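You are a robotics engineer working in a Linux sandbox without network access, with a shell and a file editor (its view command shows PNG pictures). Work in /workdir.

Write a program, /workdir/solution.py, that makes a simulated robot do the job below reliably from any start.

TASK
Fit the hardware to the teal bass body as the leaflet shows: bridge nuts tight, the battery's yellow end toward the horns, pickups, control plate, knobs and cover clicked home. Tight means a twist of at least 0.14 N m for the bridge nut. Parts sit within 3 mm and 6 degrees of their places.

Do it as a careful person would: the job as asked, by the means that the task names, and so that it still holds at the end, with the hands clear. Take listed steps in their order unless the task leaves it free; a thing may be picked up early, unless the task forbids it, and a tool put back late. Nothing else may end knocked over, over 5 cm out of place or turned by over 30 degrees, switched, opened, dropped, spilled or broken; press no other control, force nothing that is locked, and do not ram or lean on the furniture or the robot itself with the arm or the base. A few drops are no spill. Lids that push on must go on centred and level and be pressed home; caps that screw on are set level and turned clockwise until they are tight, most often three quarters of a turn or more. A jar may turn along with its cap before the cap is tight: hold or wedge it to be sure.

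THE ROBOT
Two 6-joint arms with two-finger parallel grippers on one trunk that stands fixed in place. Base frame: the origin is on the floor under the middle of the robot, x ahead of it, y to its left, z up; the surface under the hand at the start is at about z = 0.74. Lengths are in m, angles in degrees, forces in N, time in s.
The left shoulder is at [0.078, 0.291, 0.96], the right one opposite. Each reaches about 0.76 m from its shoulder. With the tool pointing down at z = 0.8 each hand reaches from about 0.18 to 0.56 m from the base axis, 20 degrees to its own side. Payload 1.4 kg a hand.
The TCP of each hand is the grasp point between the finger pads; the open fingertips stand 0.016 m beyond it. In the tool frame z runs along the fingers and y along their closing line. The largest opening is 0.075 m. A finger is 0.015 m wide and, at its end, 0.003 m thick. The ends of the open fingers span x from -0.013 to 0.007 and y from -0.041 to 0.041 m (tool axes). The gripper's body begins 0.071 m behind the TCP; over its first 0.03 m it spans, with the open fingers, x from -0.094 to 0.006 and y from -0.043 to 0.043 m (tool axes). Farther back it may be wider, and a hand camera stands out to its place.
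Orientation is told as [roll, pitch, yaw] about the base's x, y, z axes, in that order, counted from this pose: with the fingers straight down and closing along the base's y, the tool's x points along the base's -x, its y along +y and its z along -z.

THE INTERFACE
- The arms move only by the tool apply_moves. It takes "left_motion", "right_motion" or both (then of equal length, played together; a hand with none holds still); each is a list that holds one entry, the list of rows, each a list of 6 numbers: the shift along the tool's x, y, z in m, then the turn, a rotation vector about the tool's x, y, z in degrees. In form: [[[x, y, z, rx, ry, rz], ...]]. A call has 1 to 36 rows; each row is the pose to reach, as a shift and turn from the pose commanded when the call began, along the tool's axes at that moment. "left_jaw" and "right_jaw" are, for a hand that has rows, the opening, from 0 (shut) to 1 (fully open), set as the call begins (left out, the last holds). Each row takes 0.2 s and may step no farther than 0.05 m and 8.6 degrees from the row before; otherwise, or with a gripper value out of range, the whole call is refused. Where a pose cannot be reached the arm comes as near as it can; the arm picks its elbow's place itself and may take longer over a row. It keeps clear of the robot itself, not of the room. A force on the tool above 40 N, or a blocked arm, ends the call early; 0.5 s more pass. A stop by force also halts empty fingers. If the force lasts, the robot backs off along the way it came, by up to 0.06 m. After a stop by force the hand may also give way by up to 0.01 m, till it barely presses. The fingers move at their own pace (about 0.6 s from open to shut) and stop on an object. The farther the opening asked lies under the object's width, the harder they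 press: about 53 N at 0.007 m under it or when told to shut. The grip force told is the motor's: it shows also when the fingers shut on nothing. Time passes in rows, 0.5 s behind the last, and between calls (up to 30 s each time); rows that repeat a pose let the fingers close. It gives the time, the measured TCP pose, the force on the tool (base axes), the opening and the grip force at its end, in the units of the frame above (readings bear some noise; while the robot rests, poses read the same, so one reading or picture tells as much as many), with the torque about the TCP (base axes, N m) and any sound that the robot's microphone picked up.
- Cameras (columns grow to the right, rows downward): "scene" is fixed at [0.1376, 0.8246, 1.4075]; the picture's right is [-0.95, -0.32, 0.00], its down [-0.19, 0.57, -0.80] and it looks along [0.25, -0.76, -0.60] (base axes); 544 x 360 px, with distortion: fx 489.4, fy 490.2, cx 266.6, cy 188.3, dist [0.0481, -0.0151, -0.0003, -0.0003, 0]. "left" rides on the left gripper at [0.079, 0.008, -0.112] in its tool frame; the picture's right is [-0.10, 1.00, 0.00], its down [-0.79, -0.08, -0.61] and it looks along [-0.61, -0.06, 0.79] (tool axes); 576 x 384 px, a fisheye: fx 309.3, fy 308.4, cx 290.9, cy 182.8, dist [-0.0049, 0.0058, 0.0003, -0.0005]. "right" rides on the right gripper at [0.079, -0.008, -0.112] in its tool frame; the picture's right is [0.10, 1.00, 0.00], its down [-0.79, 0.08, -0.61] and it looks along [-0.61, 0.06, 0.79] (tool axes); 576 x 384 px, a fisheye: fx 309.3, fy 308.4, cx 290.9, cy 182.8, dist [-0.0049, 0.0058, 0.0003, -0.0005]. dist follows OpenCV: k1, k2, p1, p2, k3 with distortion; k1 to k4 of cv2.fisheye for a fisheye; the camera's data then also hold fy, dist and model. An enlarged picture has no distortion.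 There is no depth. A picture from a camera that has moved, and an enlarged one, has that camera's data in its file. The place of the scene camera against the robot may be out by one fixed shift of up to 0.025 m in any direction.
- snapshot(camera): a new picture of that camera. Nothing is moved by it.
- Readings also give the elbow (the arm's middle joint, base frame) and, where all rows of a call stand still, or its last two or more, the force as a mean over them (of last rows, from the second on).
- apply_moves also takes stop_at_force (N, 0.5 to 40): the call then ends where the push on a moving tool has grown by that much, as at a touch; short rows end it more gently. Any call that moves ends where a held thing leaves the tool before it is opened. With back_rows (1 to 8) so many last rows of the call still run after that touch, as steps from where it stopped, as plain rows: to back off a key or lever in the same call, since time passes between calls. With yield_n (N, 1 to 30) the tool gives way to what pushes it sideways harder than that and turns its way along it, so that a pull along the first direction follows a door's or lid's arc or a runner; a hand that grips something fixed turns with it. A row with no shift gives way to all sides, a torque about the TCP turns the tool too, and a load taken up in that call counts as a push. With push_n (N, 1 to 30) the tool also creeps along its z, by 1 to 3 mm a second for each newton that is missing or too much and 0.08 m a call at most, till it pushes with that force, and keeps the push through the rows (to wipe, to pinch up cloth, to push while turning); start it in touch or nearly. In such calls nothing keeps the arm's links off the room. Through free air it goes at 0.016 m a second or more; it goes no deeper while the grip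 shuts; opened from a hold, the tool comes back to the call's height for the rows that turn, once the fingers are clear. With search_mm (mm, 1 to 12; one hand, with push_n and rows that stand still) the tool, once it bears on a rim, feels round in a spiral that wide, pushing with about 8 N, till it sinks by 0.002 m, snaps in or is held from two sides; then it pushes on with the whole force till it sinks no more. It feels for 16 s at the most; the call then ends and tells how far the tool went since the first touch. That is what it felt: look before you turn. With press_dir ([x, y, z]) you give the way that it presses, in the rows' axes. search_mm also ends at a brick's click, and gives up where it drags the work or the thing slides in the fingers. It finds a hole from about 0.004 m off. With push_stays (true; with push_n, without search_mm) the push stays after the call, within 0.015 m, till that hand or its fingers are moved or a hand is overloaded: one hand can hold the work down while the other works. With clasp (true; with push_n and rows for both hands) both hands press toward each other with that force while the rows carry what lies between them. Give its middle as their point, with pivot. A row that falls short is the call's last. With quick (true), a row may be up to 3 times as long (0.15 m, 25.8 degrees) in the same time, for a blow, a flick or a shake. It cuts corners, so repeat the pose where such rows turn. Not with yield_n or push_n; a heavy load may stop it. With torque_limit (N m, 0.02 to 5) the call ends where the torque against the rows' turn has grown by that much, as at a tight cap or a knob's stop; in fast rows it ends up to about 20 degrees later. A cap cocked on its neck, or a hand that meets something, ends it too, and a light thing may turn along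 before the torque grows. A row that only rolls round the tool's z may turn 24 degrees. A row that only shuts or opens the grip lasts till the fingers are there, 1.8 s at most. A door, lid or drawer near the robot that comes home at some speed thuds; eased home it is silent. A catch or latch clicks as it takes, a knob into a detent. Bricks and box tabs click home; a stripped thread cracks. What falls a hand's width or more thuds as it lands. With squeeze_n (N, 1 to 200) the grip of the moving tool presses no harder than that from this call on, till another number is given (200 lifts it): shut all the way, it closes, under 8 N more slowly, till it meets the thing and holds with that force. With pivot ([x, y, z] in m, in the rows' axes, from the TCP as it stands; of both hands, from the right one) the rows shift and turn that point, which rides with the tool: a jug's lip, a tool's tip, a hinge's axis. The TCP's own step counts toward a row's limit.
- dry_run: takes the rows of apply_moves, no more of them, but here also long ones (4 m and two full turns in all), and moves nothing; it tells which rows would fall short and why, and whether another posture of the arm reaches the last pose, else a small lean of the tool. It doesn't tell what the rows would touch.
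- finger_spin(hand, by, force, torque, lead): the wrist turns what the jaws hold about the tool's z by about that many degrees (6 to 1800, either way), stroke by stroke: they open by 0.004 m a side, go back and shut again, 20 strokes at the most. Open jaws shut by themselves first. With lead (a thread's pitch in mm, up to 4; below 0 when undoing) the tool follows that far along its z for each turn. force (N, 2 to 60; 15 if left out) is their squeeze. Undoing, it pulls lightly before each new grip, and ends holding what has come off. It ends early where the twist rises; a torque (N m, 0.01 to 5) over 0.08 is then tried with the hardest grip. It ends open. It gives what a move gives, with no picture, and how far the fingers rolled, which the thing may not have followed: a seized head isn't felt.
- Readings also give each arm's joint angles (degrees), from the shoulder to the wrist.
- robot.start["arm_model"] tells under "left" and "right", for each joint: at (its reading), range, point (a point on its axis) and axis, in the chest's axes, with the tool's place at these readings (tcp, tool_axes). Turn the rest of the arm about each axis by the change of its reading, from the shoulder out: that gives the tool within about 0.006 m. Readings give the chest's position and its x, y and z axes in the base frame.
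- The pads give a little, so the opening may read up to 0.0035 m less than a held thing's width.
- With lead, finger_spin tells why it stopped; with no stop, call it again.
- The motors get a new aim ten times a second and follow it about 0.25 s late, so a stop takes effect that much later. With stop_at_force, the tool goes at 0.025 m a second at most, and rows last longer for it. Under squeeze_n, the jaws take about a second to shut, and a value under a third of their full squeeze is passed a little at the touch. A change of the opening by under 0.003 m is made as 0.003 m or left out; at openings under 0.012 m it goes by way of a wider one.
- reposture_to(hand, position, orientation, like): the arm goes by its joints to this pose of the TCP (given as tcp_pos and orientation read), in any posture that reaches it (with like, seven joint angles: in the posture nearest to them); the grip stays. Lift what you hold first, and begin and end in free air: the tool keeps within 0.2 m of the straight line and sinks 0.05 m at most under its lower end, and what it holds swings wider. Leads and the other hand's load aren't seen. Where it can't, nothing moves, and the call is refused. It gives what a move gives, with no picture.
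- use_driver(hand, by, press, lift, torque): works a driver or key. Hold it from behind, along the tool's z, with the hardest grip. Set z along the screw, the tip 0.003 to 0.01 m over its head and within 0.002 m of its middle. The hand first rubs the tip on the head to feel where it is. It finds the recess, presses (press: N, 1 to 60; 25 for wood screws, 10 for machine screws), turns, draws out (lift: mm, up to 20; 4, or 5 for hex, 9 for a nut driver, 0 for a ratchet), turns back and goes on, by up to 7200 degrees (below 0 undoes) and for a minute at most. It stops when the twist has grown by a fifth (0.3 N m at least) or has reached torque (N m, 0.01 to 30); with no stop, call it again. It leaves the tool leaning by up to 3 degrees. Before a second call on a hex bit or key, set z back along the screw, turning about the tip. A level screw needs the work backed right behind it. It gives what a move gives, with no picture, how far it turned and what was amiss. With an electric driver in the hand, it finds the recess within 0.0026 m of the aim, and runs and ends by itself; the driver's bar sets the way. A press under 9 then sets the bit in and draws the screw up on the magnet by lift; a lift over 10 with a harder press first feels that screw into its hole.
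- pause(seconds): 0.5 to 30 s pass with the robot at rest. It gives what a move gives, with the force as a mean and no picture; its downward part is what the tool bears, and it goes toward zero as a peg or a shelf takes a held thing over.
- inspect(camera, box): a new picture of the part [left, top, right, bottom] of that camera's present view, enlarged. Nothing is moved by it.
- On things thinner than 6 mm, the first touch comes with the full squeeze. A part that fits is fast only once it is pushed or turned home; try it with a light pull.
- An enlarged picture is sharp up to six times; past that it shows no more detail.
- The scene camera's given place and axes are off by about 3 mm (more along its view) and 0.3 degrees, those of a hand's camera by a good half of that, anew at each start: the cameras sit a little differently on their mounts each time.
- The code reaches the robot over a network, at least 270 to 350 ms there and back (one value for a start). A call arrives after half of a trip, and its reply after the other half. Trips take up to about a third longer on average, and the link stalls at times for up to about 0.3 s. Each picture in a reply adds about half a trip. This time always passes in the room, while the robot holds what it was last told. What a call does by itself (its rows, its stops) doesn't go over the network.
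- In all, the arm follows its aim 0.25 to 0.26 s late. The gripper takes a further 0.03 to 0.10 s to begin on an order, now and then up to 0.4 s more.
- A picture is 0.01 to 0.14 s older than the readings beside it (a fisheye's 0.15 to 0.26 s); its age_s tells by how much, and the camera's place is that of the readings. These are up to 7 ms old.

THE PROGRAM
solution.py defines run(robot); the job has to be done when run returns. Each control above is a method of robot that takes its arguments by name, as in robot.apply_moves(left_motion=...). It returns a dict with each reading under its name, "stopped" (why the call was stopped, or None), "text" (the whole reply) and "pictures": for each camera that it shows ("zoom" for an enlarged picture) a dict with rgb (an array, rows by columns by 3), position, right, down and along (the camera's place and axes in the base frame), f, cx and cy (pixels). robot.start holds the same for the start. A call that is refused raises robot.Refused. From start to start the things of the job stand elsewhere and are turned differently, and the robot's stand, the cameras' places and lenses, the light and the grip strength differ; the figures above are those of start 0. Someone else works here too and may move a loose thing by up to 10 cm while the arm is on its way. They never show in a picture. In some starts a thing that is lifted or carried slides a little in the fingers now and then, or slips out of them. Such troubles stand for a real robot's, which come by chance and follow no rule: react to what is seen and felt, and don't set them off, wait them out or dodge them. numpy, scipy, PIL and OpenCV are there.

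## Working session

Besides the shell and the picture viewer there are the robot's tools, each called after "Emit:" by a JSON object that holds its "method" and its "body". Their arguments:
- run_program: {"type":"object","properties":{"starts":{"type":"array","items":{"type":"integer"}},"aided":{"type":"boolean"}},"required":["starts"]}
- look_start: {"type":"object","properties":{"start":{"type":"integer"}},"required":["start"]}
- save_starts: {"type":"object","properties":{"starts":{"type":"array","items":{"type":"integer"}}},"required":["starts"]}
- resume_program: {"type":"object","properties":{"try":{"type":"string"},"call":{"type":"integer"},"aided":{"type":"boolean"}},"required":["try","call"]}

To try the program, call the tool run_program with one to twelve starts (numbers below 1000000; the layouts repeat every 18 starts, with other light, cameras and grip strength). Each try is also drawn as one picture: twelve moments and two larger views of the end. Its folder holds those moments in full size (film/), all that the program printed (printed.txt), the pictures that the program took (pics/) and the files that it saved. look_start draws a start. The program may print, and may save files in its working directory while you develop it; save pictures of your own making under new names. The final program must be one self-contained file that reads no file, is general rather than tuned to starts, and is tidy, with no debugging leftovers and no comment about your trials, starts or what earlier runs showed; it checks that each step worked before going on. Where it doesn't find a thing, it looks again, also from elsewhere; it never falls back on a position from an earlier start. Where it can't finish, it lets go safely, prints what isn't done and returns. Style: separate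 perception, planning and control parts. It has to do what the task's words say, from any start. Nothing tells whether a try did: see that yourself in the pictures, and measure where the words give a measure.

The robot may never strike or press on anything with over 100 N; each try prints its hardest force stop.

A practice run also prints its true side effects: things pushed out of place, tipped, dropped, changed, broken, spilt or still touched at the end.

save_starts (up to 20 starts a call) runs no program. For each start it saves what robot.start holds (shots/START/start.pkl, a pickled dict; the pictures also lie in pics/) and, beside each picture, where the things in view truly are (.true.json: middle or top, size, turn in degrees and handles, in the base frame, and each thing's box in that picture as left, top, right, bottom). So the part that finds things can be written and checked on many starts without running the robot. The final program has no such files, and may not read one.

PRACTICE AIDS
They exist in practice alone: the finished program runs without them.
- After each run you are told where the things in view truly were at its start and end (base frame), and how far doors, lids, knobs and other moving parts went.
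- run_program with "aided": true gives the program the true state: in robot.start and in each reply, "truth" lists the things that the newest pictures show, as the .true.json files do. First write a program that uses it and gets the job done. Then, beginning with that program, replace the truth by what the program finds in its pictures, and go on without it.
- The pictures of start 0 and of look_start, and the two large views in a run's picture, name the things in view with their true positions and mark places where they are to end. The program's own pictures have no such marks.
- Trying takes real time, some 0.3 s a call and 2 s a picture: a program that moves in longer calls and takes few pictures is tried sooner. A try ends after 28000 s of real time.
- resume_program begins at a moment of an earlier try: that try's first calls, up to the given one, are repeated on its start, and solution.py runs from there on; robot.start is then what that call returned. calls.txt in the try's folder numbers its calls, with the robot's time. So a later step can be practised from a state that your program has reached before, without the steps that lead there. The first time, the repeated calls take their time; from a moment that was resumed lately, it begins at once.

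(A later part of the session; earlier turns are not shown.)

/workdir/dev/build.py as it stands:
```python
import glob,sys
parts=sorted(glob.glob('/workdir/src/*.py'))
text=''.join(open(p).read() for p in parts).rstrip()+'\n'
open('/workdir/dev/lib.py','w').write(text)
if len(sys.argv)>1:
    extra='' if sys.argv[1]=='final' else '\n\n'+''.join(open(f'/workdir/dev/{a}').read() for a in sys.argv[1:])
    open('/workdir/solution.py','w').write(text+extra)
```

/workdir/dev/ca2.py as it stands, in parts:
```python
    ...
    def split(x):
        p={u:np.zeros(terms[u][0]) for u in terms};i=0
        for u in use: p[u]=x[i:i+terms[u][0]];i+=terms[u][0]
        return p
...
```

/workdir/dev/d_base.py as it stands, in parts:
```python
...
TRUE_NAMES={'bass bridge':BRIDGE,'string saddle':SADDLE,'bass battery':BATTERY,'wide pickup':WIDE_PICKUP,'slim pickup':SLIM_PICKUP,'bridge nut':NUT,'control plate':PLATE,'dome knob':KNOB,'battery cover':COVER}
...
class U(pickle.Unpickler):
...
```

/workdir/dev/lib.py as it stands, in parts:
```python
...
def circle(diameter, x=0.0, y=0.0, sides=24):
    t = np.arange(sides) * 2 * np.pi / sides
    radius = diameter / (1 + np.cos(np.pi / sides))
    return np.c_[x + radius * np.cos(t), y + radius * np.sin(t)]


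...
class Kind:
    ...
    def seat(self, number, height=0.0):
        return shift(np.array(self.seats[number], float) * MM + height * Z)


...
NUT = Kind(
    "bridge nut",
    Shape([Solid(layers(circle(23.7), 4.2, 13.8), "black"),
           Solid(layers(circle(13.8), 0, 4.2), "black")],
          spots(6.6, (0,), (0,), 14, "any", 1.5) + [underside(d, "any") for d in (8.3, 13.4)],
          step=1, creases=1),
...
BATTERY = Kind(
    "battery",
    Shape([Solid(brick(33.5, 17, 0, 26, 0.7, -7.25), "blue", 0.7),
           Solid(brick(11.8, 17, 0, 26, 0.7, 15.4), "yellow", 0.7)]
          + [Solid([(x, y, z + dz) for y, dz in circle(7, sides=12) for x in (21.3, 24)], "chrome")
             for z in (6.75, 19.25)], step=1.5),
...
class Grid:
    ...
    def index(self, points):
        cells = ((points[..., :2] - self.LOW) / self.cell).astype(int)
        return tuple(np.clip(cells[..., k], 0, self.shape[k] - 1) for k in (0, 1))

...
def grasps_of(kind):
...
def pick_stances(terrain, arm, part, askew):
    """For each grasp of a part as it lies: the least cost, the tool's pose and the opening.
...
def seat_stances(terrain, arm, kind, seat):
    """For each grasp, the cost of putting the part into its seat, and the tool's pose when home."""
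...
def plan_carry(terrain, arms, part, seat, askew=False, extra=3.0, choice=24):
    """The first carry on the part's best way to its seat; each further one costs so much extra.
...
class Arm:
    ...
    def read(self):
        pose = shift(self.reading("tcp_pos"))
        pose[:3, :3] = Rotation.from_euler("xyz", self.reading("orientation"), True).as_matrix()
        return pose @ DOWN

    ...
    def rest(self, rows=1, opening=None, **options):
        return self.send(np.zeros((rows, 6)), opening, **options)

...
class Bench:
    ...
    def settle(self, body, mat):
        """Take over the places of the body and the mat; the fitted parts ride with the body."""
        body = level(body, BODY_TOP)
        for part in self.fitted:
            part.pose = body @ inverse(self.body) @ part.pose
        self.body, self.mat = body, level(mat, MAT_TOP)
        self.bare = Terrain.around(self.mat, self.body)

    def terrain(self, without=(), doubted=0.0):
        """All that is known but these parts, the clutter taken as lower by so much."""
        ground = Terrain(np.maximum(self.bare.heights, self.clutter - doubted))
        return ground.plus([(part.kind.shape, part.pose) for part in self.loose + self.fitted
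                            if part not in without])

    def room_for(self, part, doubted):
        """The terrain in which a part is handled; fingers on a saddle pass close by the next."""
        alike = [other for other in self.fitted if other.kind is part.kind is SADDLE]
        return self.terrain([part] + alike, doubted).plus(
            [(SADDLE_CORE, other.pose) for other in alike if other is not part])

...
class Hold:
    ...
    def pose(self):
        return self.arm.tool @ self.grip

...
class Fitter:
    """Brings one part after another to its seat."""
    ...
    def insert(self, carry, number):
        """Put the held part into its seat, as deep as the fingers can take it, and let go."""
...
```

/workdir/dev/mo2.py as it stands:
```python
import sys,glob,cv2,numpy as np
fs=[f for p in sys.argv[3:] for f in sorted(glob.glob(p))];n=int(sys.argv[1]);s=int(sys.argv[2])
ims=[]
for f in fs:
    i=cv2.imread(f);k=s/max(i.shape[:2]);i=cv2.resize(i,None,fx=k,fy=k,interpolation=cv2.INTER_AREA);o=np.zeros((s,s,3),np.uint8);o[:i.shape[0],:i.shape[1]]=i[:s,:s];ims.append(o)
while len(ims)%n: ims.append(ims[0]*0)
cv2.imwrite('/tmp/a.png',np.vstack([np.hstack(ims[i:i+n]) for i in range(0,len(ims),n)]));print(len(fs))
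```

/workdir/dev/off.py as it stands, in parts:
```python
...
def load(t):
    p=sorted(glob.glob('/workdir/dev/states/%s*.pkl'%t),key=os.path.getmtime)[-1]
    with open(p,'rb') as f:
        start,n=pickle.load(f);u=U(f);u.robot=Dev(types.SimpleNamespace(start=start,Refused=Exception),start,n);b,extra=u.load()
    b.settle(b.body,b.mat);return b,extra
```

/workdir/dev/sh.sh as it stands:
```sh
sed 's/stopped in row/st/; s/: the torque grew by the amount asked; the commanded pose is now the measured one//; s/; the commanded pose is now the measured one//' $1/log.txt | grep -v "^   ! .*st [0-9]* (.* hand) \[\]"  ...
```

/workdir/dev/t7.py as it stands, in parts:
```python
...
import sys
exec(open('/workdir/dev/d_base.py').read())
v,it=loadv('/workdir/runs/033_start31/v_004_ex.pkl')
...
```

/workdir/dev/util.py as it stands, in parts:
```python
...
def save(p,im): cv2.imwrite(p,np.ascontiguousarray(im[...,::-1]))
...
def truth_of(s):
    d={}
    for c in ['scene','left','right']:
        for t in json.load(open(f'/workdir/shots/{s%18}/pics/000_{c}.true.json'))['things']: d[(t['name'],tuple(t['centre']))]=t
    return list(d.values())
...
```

```bash
cd /workdir && sh dev/sh.sh runs/035_start41 | sed -n '/== battery 0/,$p' | cut -c1-150 | grep -v exam | head -50;  grep -n CHECK runs/035_start41/log.txt | tail -2; sh dev/sh.sh runs/035_start36 | sed -n '/== bridge nut/,$p' | cut -c1-150 | grep -v "aim off" | head -40;  grep -n CHECK runs/035_start36/log.txt | tail -2; cat dev/pl1.py; cat dev/util.py | head -30
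```

```text
== battery 0
  study [1064|1681] battery (653 -261 765) T0 s0.65 n 2 sup 0.69 col 1.00 sure 9.0
  plan [1064|1687] right c12.5 w48 o75 -44>-45 rest (385 -29 792)
  sight (-1.0 0.8 0.8) 1.0 deg sup 0.70
  held (0.1 -2.3 3.7 3.0 22.6 -3.1) 0.43 w48.4
  TROUBLE [1074|1703] no clear way for the right arm
  held (0.7 -0.1 0.2 0.4 -1.1 -0.1) 0.41 w48.4
Trying again: no clear way for the right arm.
== battery 0
  study [1100|1740] battery (665 -257 765) T0 s0.65 n 2 sup 0.69 col 1.00 sure 9.0
  plan [1100|1741] right c16.1 w48 o64 -52>-53 rest (379 295 752)
  sight (-0.8 -1.4 0.5) 1.2 deg sup 0.68
  TROUBLE [1108|1750] the battery is not in the fingers as it should be
Trying again: the battery is not in the fingers as it should be.
== battery 0
  TROUBLE [1126|1782] the battery is not where it was
Trying again: the battery is not where it was.
== battery 0
  TROUBLE [1178|1870] a battery is not to be found
Trying again: a battery is not to be found.
== battery 0
  TROUBLE [1228|1936] a battery is not to be found
Trying again: a battery is not to be found.
== battery 0
  TROUBLE [1275|1998] a battery is not to be found
Trying again: a battery is not to be found.
== battery 0
  study [1324|2060] battery (679 -251 765) T0 s0.68 n 2 sup 0.68 col 1.00 sure 9.0
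  TROUBLE [1324|2062] no way to take the battery to its seat
Stopped: no way to take the battery to its seat.
Not done: battery, battery cover.
223:CHECKPOINT knob call 990 t 2179.7
240:CHECKPOINT knob call 1055 t 2314.9
== bridge nut 0
  study [299|619] bridge nut (377 383 759) T0 s0.73 n 3 sup 0.68 col 1.00 sure 9.0
  plan [299|623] left c1.7 w24 o35 -8>-7 
  sight (0.1 0.5 -0.9) 0.4 deg sup 0.67
  held (0.2 0.4 -0.3 -0.0 2.8 -0.0) 0.71 w21.4
   bear 3 (-0.1 -0.3 -0.1) 0.3 deg F (0 -0 4)
  measure [330|653] 5.8 [([0.392, 0.16, 0.816], 0)]
   ! [416|784] st 3 (left hand): the torque grew by the amount asked; the []
   wring [425|794] 0.35 before 0.04 turned 11
  measure [430|798] 0.1 [([0.392, 0.16, 0.81], 0)]
CHECKPOINT bridge nut call 431 t 1093.2
== bridge nut 1
  study [441|812] bridge nut (620 442 751) T154 s0.51 n 3 sup 0.54 col 0.91 sure 9.0
  plan [441|819] left c13.5 w24 o40 -50>30 rest (370 19 804)
  sight (-2.0 3.1 0.6) 4.0 deg sup 0.55
  TROUBLE [447|825] the bridge nut is not in the fingers as it should be
Trying again: the bridge nut is not in the fingers as it should be.
== bridge nut 1
  TROUBLE [467|844] the bridge nut is not where it was
Trying again: the bridge nut is not where it was.
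== bridge nut 1
  exam pale (640 432 760) 27 ['bridge nut (648 428 747) T179 s0.58']
find 123 missing {'knob': 1} exams 26 [477|854] ['bridge nut (648 428 747) T179 s0.58']
  study [487|865] bridge nut (647 429 747) T179 s0.58 n 3 sup 0.52 col 0.80 sure 9.0
  TROUBLE [487|870] no way to take the bridge nut to its seat
Trying again: no way to take the bridge nut to its seat.
== bridge nut 1
  TROUBLE [491|880] no way to take the bridge nut to its seat
Trying again: no way to take the bridge nut to its seat.
== bridge nut 1
  TROUBLE [496|890] no way to take the bridge nut to its seat
Trying again: no way to take the bridge nut to its seat.
== bridge nut 1
  TROUBLE [500|901] no way to take the bridge nut to its seat
Trying again: no way to take the bridge nut to its seat.
== bridge nut 1
  TROUBLE [505|914] no way to take the bridge nut to its seat
Stopped: no way to take the bridge nut to its seat.
Not done: bridge nut, saddle, saddle, saddle, saddle, control plate, knob, knob, knob, battery, battery cover.
72:CHECKPOINT bridge call 290 t 743.2
86:CHECKPOINT bridge nut call 431 t 1093.2
import sys;sys.path.insert(0,'/workdir/dev')
from util import *
from rec1 import L,TN,Pool
R=pickle.load(open('/tmp/rec1.pkl','rb'));K={k.name:k for k in LEAFLET_ORDER}
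def pitch(t): return int(np.degrees(np.arcsin(t[2,0])))
def job(s):
    if s in L:
        l=L[s];body,mat=l['body'],l['mat'];loose=[Part(K[r['kind']],grounded(K[r['kind']],r['pose'])) for r in R if r['s']==s]
    else:
        T=truth_of(s);t=[t for t in T if t['name']=='bass body'][0];body=shift(*t['centre'][:2],BODY_TOP)@turn(Z,t['yaw'])@shift(.0016,.0029,0);mat=guess_mat(body)
        loose=[Part(TN[t['name']],shift(t['centre'])@turn(Z,t['yaw'])@turn(X if t['name'] in('control plate','dome knob','bridge nut') else Y,t['tilt'])@shift(-TN[t['name']].middle)) for t in T if t['name'] in TN]
    bare=Terrain.around(mat,body);arms={h:Kinematics(start_of(s),h) for h in HANDS};fitted=[];out=[];T0=time.time()
    for k in LEAFLET_ORDER:
        for n in range(len(k.seats)):
            ps=[p for p in loose if p.kind is k]
            if not ps: continue
            p=ps[0];seat=body@k.seat(n);line='%s%d T%d:'%(k.name[:9],n,angle(p.pose[:3,2],Z));t0=time.time()
            for i in range(6):
                T=bare.plus([(q.kind.shape,q.pose) for q in loose+fitted if q is not p and not(q.kind is k is SADDLE and q in fitted)])
                c=plan_carry(T,arms,p,seat)
                if c.cost>14: c=plan_carry(T,arms,p,seat,True);line+=' skew'
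                if not np.isfinite(c.cost): line+=' NONE';break
                line+=' %s%.0f w%.0f %d>%d'%(c.hand[0],c.cost,c.width*1e3,pitch(c.pick),pitch(c.place))
                if c.rest is None: break
                p.pose=c.rest;line+=' %s,'%('B' if c.rest[2,3]>.785 else 'M')
            loose.remove(p);fitted.append(Part(k,seat))
            if i or 'NONE' in line or c.cost>7: out.append(line+' (%.0fs)'%(time.time()-t0))
    return '%d %.0fs: '%(s,time.time()-T0)+' | '.join(out)
if __name__=='__main__':
    for o in Pool(2).imap(job,list(map(int,sys.argv[1:])) or list(L)): print(o)
import pickle,json,cv2,numpy as np,time
from lib import *
np.set_printoptions(suppress=True,precision=2,linewidth=170)
def save(p,im): cv2.imwrite(p,np.ascontiguousarray(im[...,::-1]))
def tile(ims,cols,size=None):
    if size: ims=[cv2.resize(i,size,interpolation=cv2.INTER_AREA) for i in ims]
    ims=list(ims)
    while len(ims)%cols: ims.append(ims[0]*0)
    return np.vstack([np.hstack(ims[i:i+cols]) for i in range(0,len(ims),cols)])
def overlay(v,items,scale=1,gamma=.8,text=None,crop=None,blockers=()):
    im=cv2.resize((255*(v.rgb/255)**gamma).astype(np.uint8),None,fx=scale,fy=scale,interpolation=cv2.INTER_CUBIC)
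    cols=[(255,0,255),(0,255,0),(255,60,0),(0,160,255)]
    for k,(shape,pose) in enumerate(items):
        P=apply(pose,shape.edges(apply(inverse(pose),v.eye)).points);P=P[v.shows(P,0,blockers)]
        for p in (v.project(P)+.5)*scale-.5: cv2.circle(im,(int(p[0]*16),int(p[1]*16)),10,cols[k%4],-1,cv2.LINE_AA,4)
    if text: cv2.putText(im,text,(3,18),0,.6,(255,255,0),2)
    return im
def rectify(v,F,xr,yr,res):
    xs=np.arange(xr[0],xr[1],res);ys=np.arange(yr[1],yr[0],-res)
    X_,Y_=np.meshgrid(xs,ys);P=apply(F,np.stack([X_,Y_,0*X_],-1))
    return cv2.remap(v.rgb,v.project(P).astype(np.float32),None,cv2.INTER_LINEAR)
def grid(im,xr,yr,res,step=0.02):
    im=im.copy()
    for x in np.arange(np.ceil(xr[0]/step)*step,xr[1],step):
        u=int(round((x-xr[0])/res));cv2.line(im,(u,0),(u,im.shape[0]),(255,0,255),1);cv2.putText(im,'%d'%round(x*1000),(u+2,12),0,.4,(255,255,0))
    for y in np.arange(np.ceil(yr[0]/step)*step,yr[1],step):
        u=int(round((yr[1]-y)/res));cv2.line(im,(0,u),(im.shape[1],u),(255,0,255),1);cv2.putText(im,'%d'%round(y*1000),(2,u-2),0,.4,(255,255,0))
    return im
def start_of(s): return pickle.load(open(f'/workdir/shots/{s%18}/start.pkl','rb'))
def truth_of(s):
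```

View /workdir/shots/5/pics/000_scene.png

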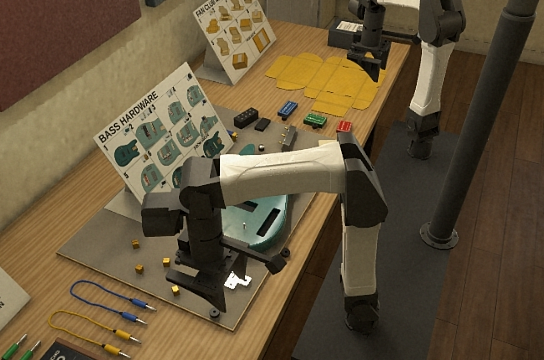

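```bash
cd /workdir && cat > dev/st.py <<'EOF'
import sys;sys.path.insert(0,'/workdir/dev')
from util import *
import __main__,lib;__main__.__dict__.update(vars(lib))
exec(open('/workdir/dev/d_base.py').read())
def state(t):
    f=sorted(glob.glob('/workdir/dev/states/%s_*'%t),key=os.path.getmtime)[-1]
    with open(f,'rb') as fh:
        start,n=pickle.load(fh);u=U(fh);u.robot=None;b,_=u.load()
    b.settle(b.body,b.mat);return b
def pit(t): return int(round(np.degrees(np.arcsin(t[2,0]))))
def hmap(T,centre=None,half=.12,scale=4,pts=None,top=.81):
    h=T.heights;im=cv2.applyColorMap((np.clip((h-.735)/(top-.735),0,1)*255).astype(np.uint8),cv2.COLORMAP_TURBO)[...,::-1]
    if centre is None: centre,half,scale=np.array([.45,0,0]),np.array([.35,.62,0]),2
    (x0,y0),(x1,y1)=(T.GRID.index(centre+s*np.array(half)) for s in(-1,1))
    im=cv2.resize(np.ascontiguousarray(im[x0:x1,y0:y1]),None,fx=scale,fy=scale,interpolation=cv2.INTER_NEAREST)
    for p in ([] if pts is None else pts):
        c=((p[:2]-T.GRID.LOW)/T.GRID.cell-[x0,y0])*scale;cv2.circle(im,(int(c[1]),int(c[0])),1,(255,255,255),-1)
    return im[::-1,::-1]
def show(c): return '%s c%.1f w%.0f o%.0f %d>%d %s'%(c.hand,c.cost,c.width*1e3,c.opening*1e3,pit(c.pick),pit(c.place),'' if c.rest is None else (c.rest[:3,3]*1e3).round())
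EOF
cat > dev/t9.py <<'EOF'
from st import *
b=state('2314.9');f=Fitter(b)
p=[p for p in b.loose if p.kind is BATTERY][0];print(p.centre,p.pose.round(2),b.mat.round(3))
arms={h:a.kinematics for h,a in b.arms.items()}
g=grasps_of(BATTERY)
for d in (0,1):
  T=b.room_for(p,d)
  for sk in (False,True):
    c,t,o=pick_stances(T,arms['right'],p,sk)
    print(d,sk,[(w,round(c[np.isclose(g.width,w)].min(),1)) for w in np.unique(g.width)])
b2=state('1093.2');p2=[p for p in b2.loose if p.kind is NUT][0];print(p2.centre,p2.pose.round(2),b2.mat.round(3))
save('/tmp/a.png',np.hstack([hmap(b.terrain(),p.centre),hmap(b2.terrain(),p2.centre)]))
EOF
cd dev && python3 build.py && python3 t9.py; cd ..; ls runs/035_start41/o_*study.png | tail -3; ls runs/035_start36/o_*png | tail -14 | tr '\n' ' '
```

```text
[ 0.65 -0.26  0.77] [[-0.99 -0.11  0.01  0.65]
 [ 0.11 -0.99  0.01 -0.26]
 [ 0.01  0.01  1.    0.75]
 [ 0.    0.    0.    1.  ]] [[ 1.    0.04  0.    0.47]
 [-0.04  1.    0.   -0.02]
 [ 0.    0.    1.    0.75]
 [ 0.    0.    0.    1.  ]]
0 False [(np.float64(0.017), np.float64(3.0)), (np.float64(0.026000000000000002), np.float64(inf)), (np.float64(0.048), np.float64(inf))]
0 True [(np.float64(0.017), np.float64(3.0)), (np.float64(0.026000000000000002), np.float64(inf)), (np.float64(0.048), np.float64(5.5))]
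1 False [(np.float64(0.017), np.float64(3.0)), (np.float64(0.026000000000000002), np.float64(inf)), (np.float64(0.048), np.float64(inf))]
1 True [(np.float64(0.017), np.float64(3.0)), (np.float64(0.026000000000000002), np.float64(inf)), (np.float64(0.048), np.float64(5.5))]
[0.62 0.44 0.75] [[-0.2   0.98 -0.07  0.62]
 [ 0.87  0.21  0.44  0.44]
 [ 0.44  0.03 -0.9   0.76]
 [ 0.    0.    0.    1.  ]] [[ 1.   -0.    0.    0.45]
 [ 0.    1.    0.    0.03]
 [ 0.    0.    1.    0.75]
 [ 0.    0.    0.    1.  ]]
runs/035_start41/o_153_study.png
runs/035_start41/o_158_study.png
runs/035_start41/o_179_study.png
runs/035_start36/o_058_aim.png runs/035_start36/o_059_meas.png runs/035_start36/o_060_meas.png runs/035_start36/o_061_study.png runs/035_start36/o_062_sight.png runs/035_start36/o_063_trouble.png runs/035_start36/o_064_trouble.png runs/035_start36/o_065_ex.png runs/035_start36/o_066_study.png runs/035_start36/o_067_trouble.png runs/035_start36/o_068_trouble.png runs/035_start36/o_069_trouble.png runs/035_start36/o_070_trouble.png runs/035_start36/o_071_trouble.png 
```

```bash
cd /workdir && cat > dev/t9.py <<'EOF'
from st import *
b=state('2314.9');f=Fitter(b)
p=[p for p in b.loose if p.kind is BATTERY][0]
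arms={h:a.kinematics for h,a in b.arms.items()}
g=grasps_of(BATTERY);seat=b.body@BATTERY.seat(0);print(seat[:3,3])
T=b.room_for(p,0)
for h in arms:
  c,t=seat_stances(T,arms[h],BATTERY,seat);print(h,[(w,round(c[np.isclose(g.width,w)].min(),1)) for w in np.unique(g.width)],[pit(t[c.argmin()])])
for i in range(4):
  c=plan_carry(b.room_for(p,0),arms,p,seat);print(show(c))
  if c.rest is None: break
  p.pose=c.rest
print([(w,g.cost[np.isclose(g.width,w)].min().round(1)) for w in np.unique(g.width)])
EOF
cd dev && python3 t9.py; cd ..; cp /tmp/a.png /tmp/b.png; python3 dev/mo2.py 4 400 runs/035_start36/o_06[1-6]*png runs/035_start41/o_15[3-5]*png runs/035_start41/o_179*
```

```text
[0.56 0.05 0.77]
left [(np.float64(0.017), np.float64(1.6)), (np.float64(0.026000000000000002), np.float64(inf)), (np.float64(0.048), np.float64(2.3))] [30]
right [(np.float64(0.017), np.float64(14.9)), (np.float64(0.026000000000000002), np.float64(inf)), (np.float64(0.048), np.float64(10.1))] [-45]
right c10.1 w17 o23 -52>-52 [385. -29. 792.]
left c2.7 w17 o28 30>30 
[(np.float64(0.017), np.float64(0.4)), (np.float64(0.026000000000000002), np.float64(0.4)), (np.float64(0.048), np.float64(0.5))]
10
```

View /tmp/a.png

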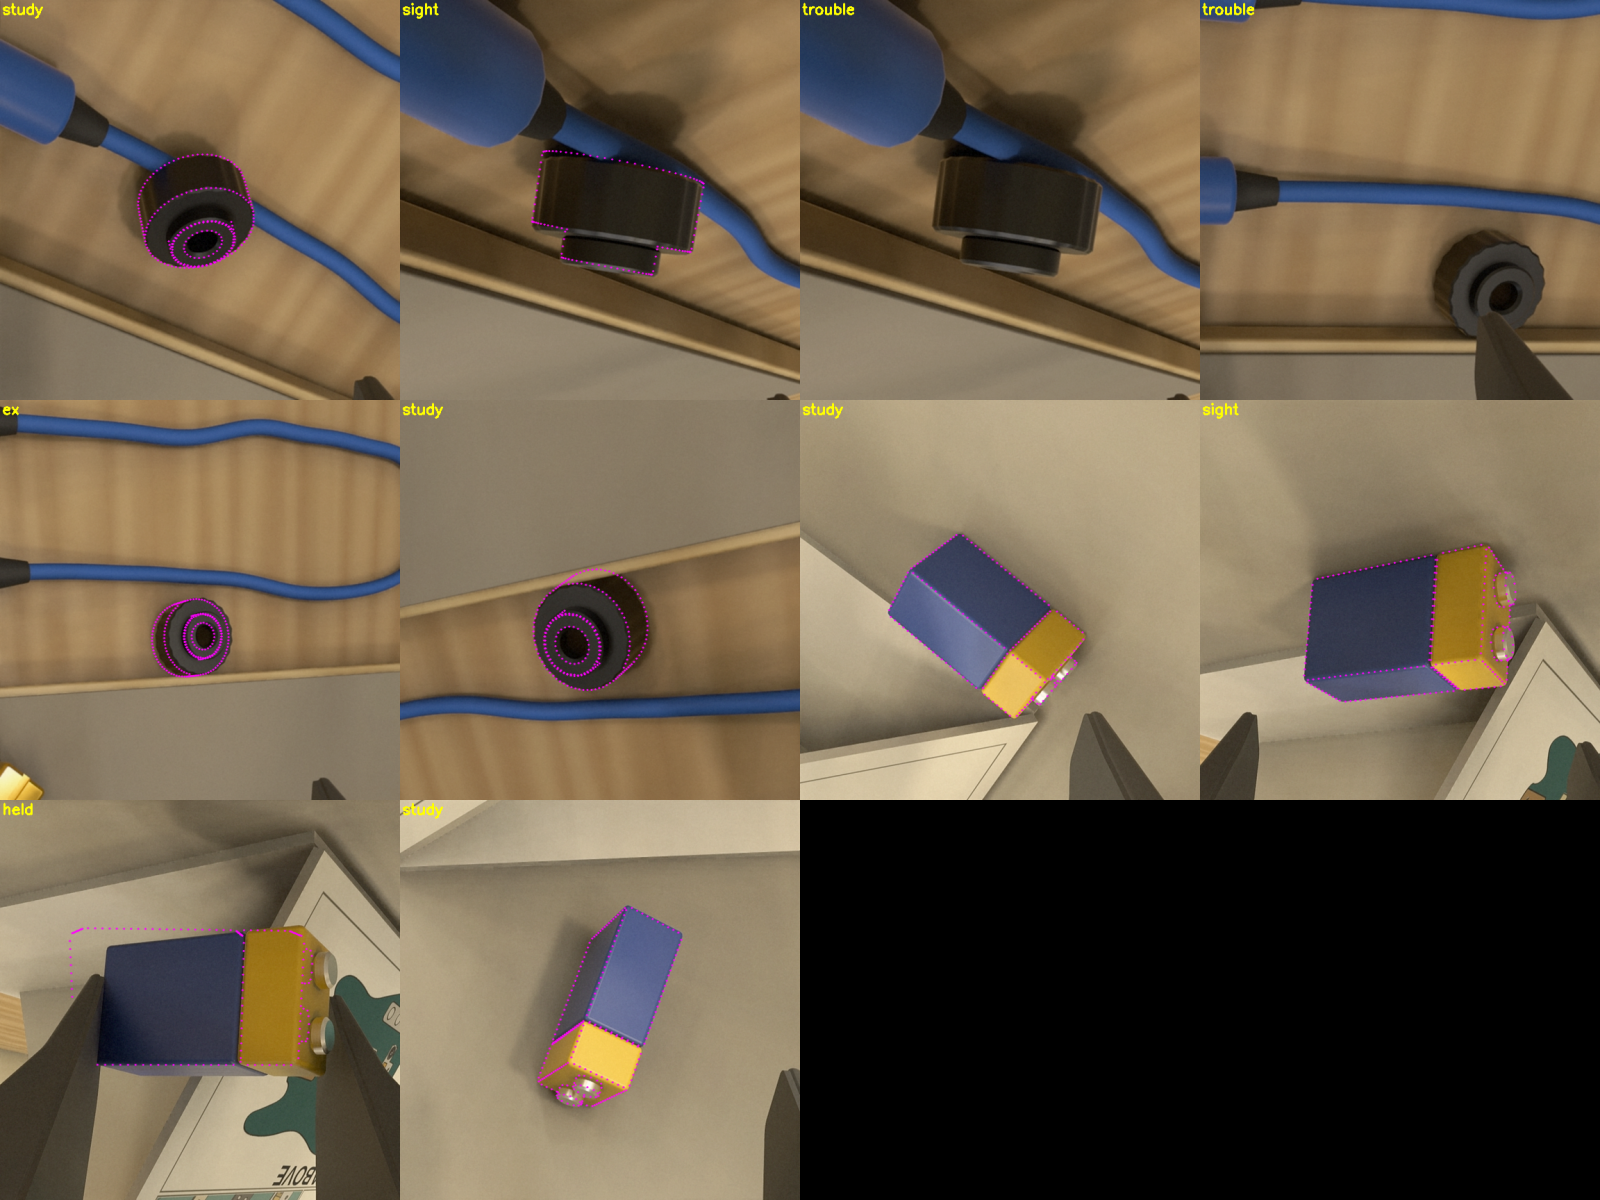

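```bash
cd /workdir/dev && export OMP_NUM_THREADS=1 && ls /tmp/rec1.pkl && sed -n 1,12p rec1.py && python3 - <<'EOF'
from st import *
for s in range(18):
    T=truth_of(s);b=[t for t in T if t['name']=='bass body'][0]
    print(s,'body',b['centre'][:2],b['yaw'],len(T),[(t['name'].split()[-1],[int(1e3*x) for x in t['centre']],t['tilt']) for t in T if t['name'] in TRUE_NAMES and (t['centre'][0]<.23 or t['centre'][0]>.63 or abs(t['centre'][1])>.5 or t['centre'][2]<.7565 or 8<t['tilt']%90<70)])
EOF
```

```text
/tmp/rec1.pkl
import sys;sys.path.insert(0,'/workdir/dev')
from util import *
from multiprocessing import Pool
TN={'bass bridge':BRIDGE,'string saddle':SADDLE,'bass battery':BATTERY,'wide pickup':WIDE_PICKUP,'slim pickup':SLIM_PICKUP,'bridge nut':NUT,'control plate':PLATE,'dome knob':KNOB,'battery cover':COVER}
L={**logs('029'),**logs('030')}
def check(k,pose,t,c):
    tilt=angle(pose[:3,2],Z);d=(apply(pose,k.middle)-c)*1e3
    yaw=0 if k.round or t['tilt']>45 else (heading(pose[:3,0])-t['yaw']+90)%180-90
    dt=tilt-t['tilt']
    if k is BATTERY: dt=min(tilt,180-tilt)
    return d,dt,yaw
def job(s):
0 body [0.443, 0.026] -90.0 16 [('saddle', [637, 317, 762], 0), ('battery', [643, -226, 765], 0), ('nut', [619, 441, 752], 154), ('knob', [256, -255, 749], 180)]
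1 body [0.493, -0.124] -90.0 16 [('saddle', [636, 227, 762], 0), ('saddle', [643, 116, 762], 0), ('nut', [487, 275, 751], 55), ('knob', [693, -434, 761], 0), ('knob', [678, -499, 761], 0)]
2 body [0.343, -0.024] -90.0 16 [('saddle', [213, 311, 762], 0), ('pickup', [215, -303, 768], 0), ('nut', [363, 380, 751], 90), ('nut', [179, 356, 751], 57), ('knob', [287, -471, 749], 87), ('cover', [552, -424, 754], 28)]
3 body [0.443, -0.024] -90.0 16 [('saddle', [275, 74, 750], 0), ('saddle', [273, 176, 750], 0), ('pickup', [382, -438, 756], 180), ('knob', [651, -318, 761], 0), ('knob', [279, -376, 749], 0), ('knob', [631, -391, 761], 0)]
4 body [0.399, 0.079] -93.0 16 []
5 body [0.465, -0.02] -92.0 16 [('saddle', [671, 257, 762], 0), ('battery', [653, -261, 765], 0), ('pickup', [648, -369, 768], 0), ('nut', [303, 116, 749], 19), ('knob', [422, -442, 749], 180), ('knob', [537, -445, 749], 180)]
6 body [0.337, 0.056] 88.0 16 [('saddle', [466, 430, 747], 90), ('nut', [190, 383, 751], 51)]
7 body [0.343, -0.024] -90.0 16 [('saddle', [168, 158, 747], 90), ('saddle', [224, 387, 748], 90), ('nut', [444, 375, 751], 57), ('cover', [502, -417, 758], 20)]
8 body [0.393, -0.124] -90.0 16 [('saddle', [220, -57, 747], 90), ('pickup', [274, -502, 762], 90), ('cover', [539, -518, 757], 19)]
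9 body [0.393, -0.024] -90.0 16 [('saddle', [216, 75, 747], 90), ('pickup', [223, -220, 756], 118)]
10 body [0.393, -0.024] -90.0 16 [('saddle', [432, 385, 747], 90), ('knob', [210, -265, 749], 180), ('knob', [267, -425, 749], 89)]
11 body [0.493, -0.074] -90.0 16 [('saddle', [325, 14, 753], 29), ('battery', [698, -331, 765], 0), ('knob', [679, -389, 761], 0), ('cover', [697, -440, 758], 0)]
12 body [0.443, 0.026] -90.0 16 [('bridge', [632, 352, 757], 0), ('saddle', [278, 194, 750], 0), ('battery', [677, -246, 765], 0), ('knob', [425, -394, 749], 180), ('cover', [670, -341, 758], 0)]
13 body [0.446, -0.08] -94.0 16 [('saddle', [656, 150, 762], 0), ('pickup', [658, -411, 762], 90), ('nut', [295, 188, 747], 0), ('nut', [479, 324, 751], 90), ('plate', [356, -469, 766], 61)]
14 body [0.357, -0.069] -90.0 16 [('saddle', [181, 147, 748], 90), ('cover', [470, -464, 757], 20)]
15 body [0.343, -0.024] -90.0 16 [('saddle', [179, 371, 750], 0), ('pickup', [227, -272, 768], 0)]
16 body [0.443, -0.024] -90.0 16 [('saddle', [644, 273, 762], 0), ('saddle', [657, 242, 762], 0), ('nut', [267, 104, 751], 90), ('knob', [632, -311, 761], 0), ('knob', [650, -438, 749], 180)]
17 body [0.331, 0.072] -89.0 16 [('bridge', [213, 326, 757], 0), ('knob', [399, -368, 749], 87)]
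```

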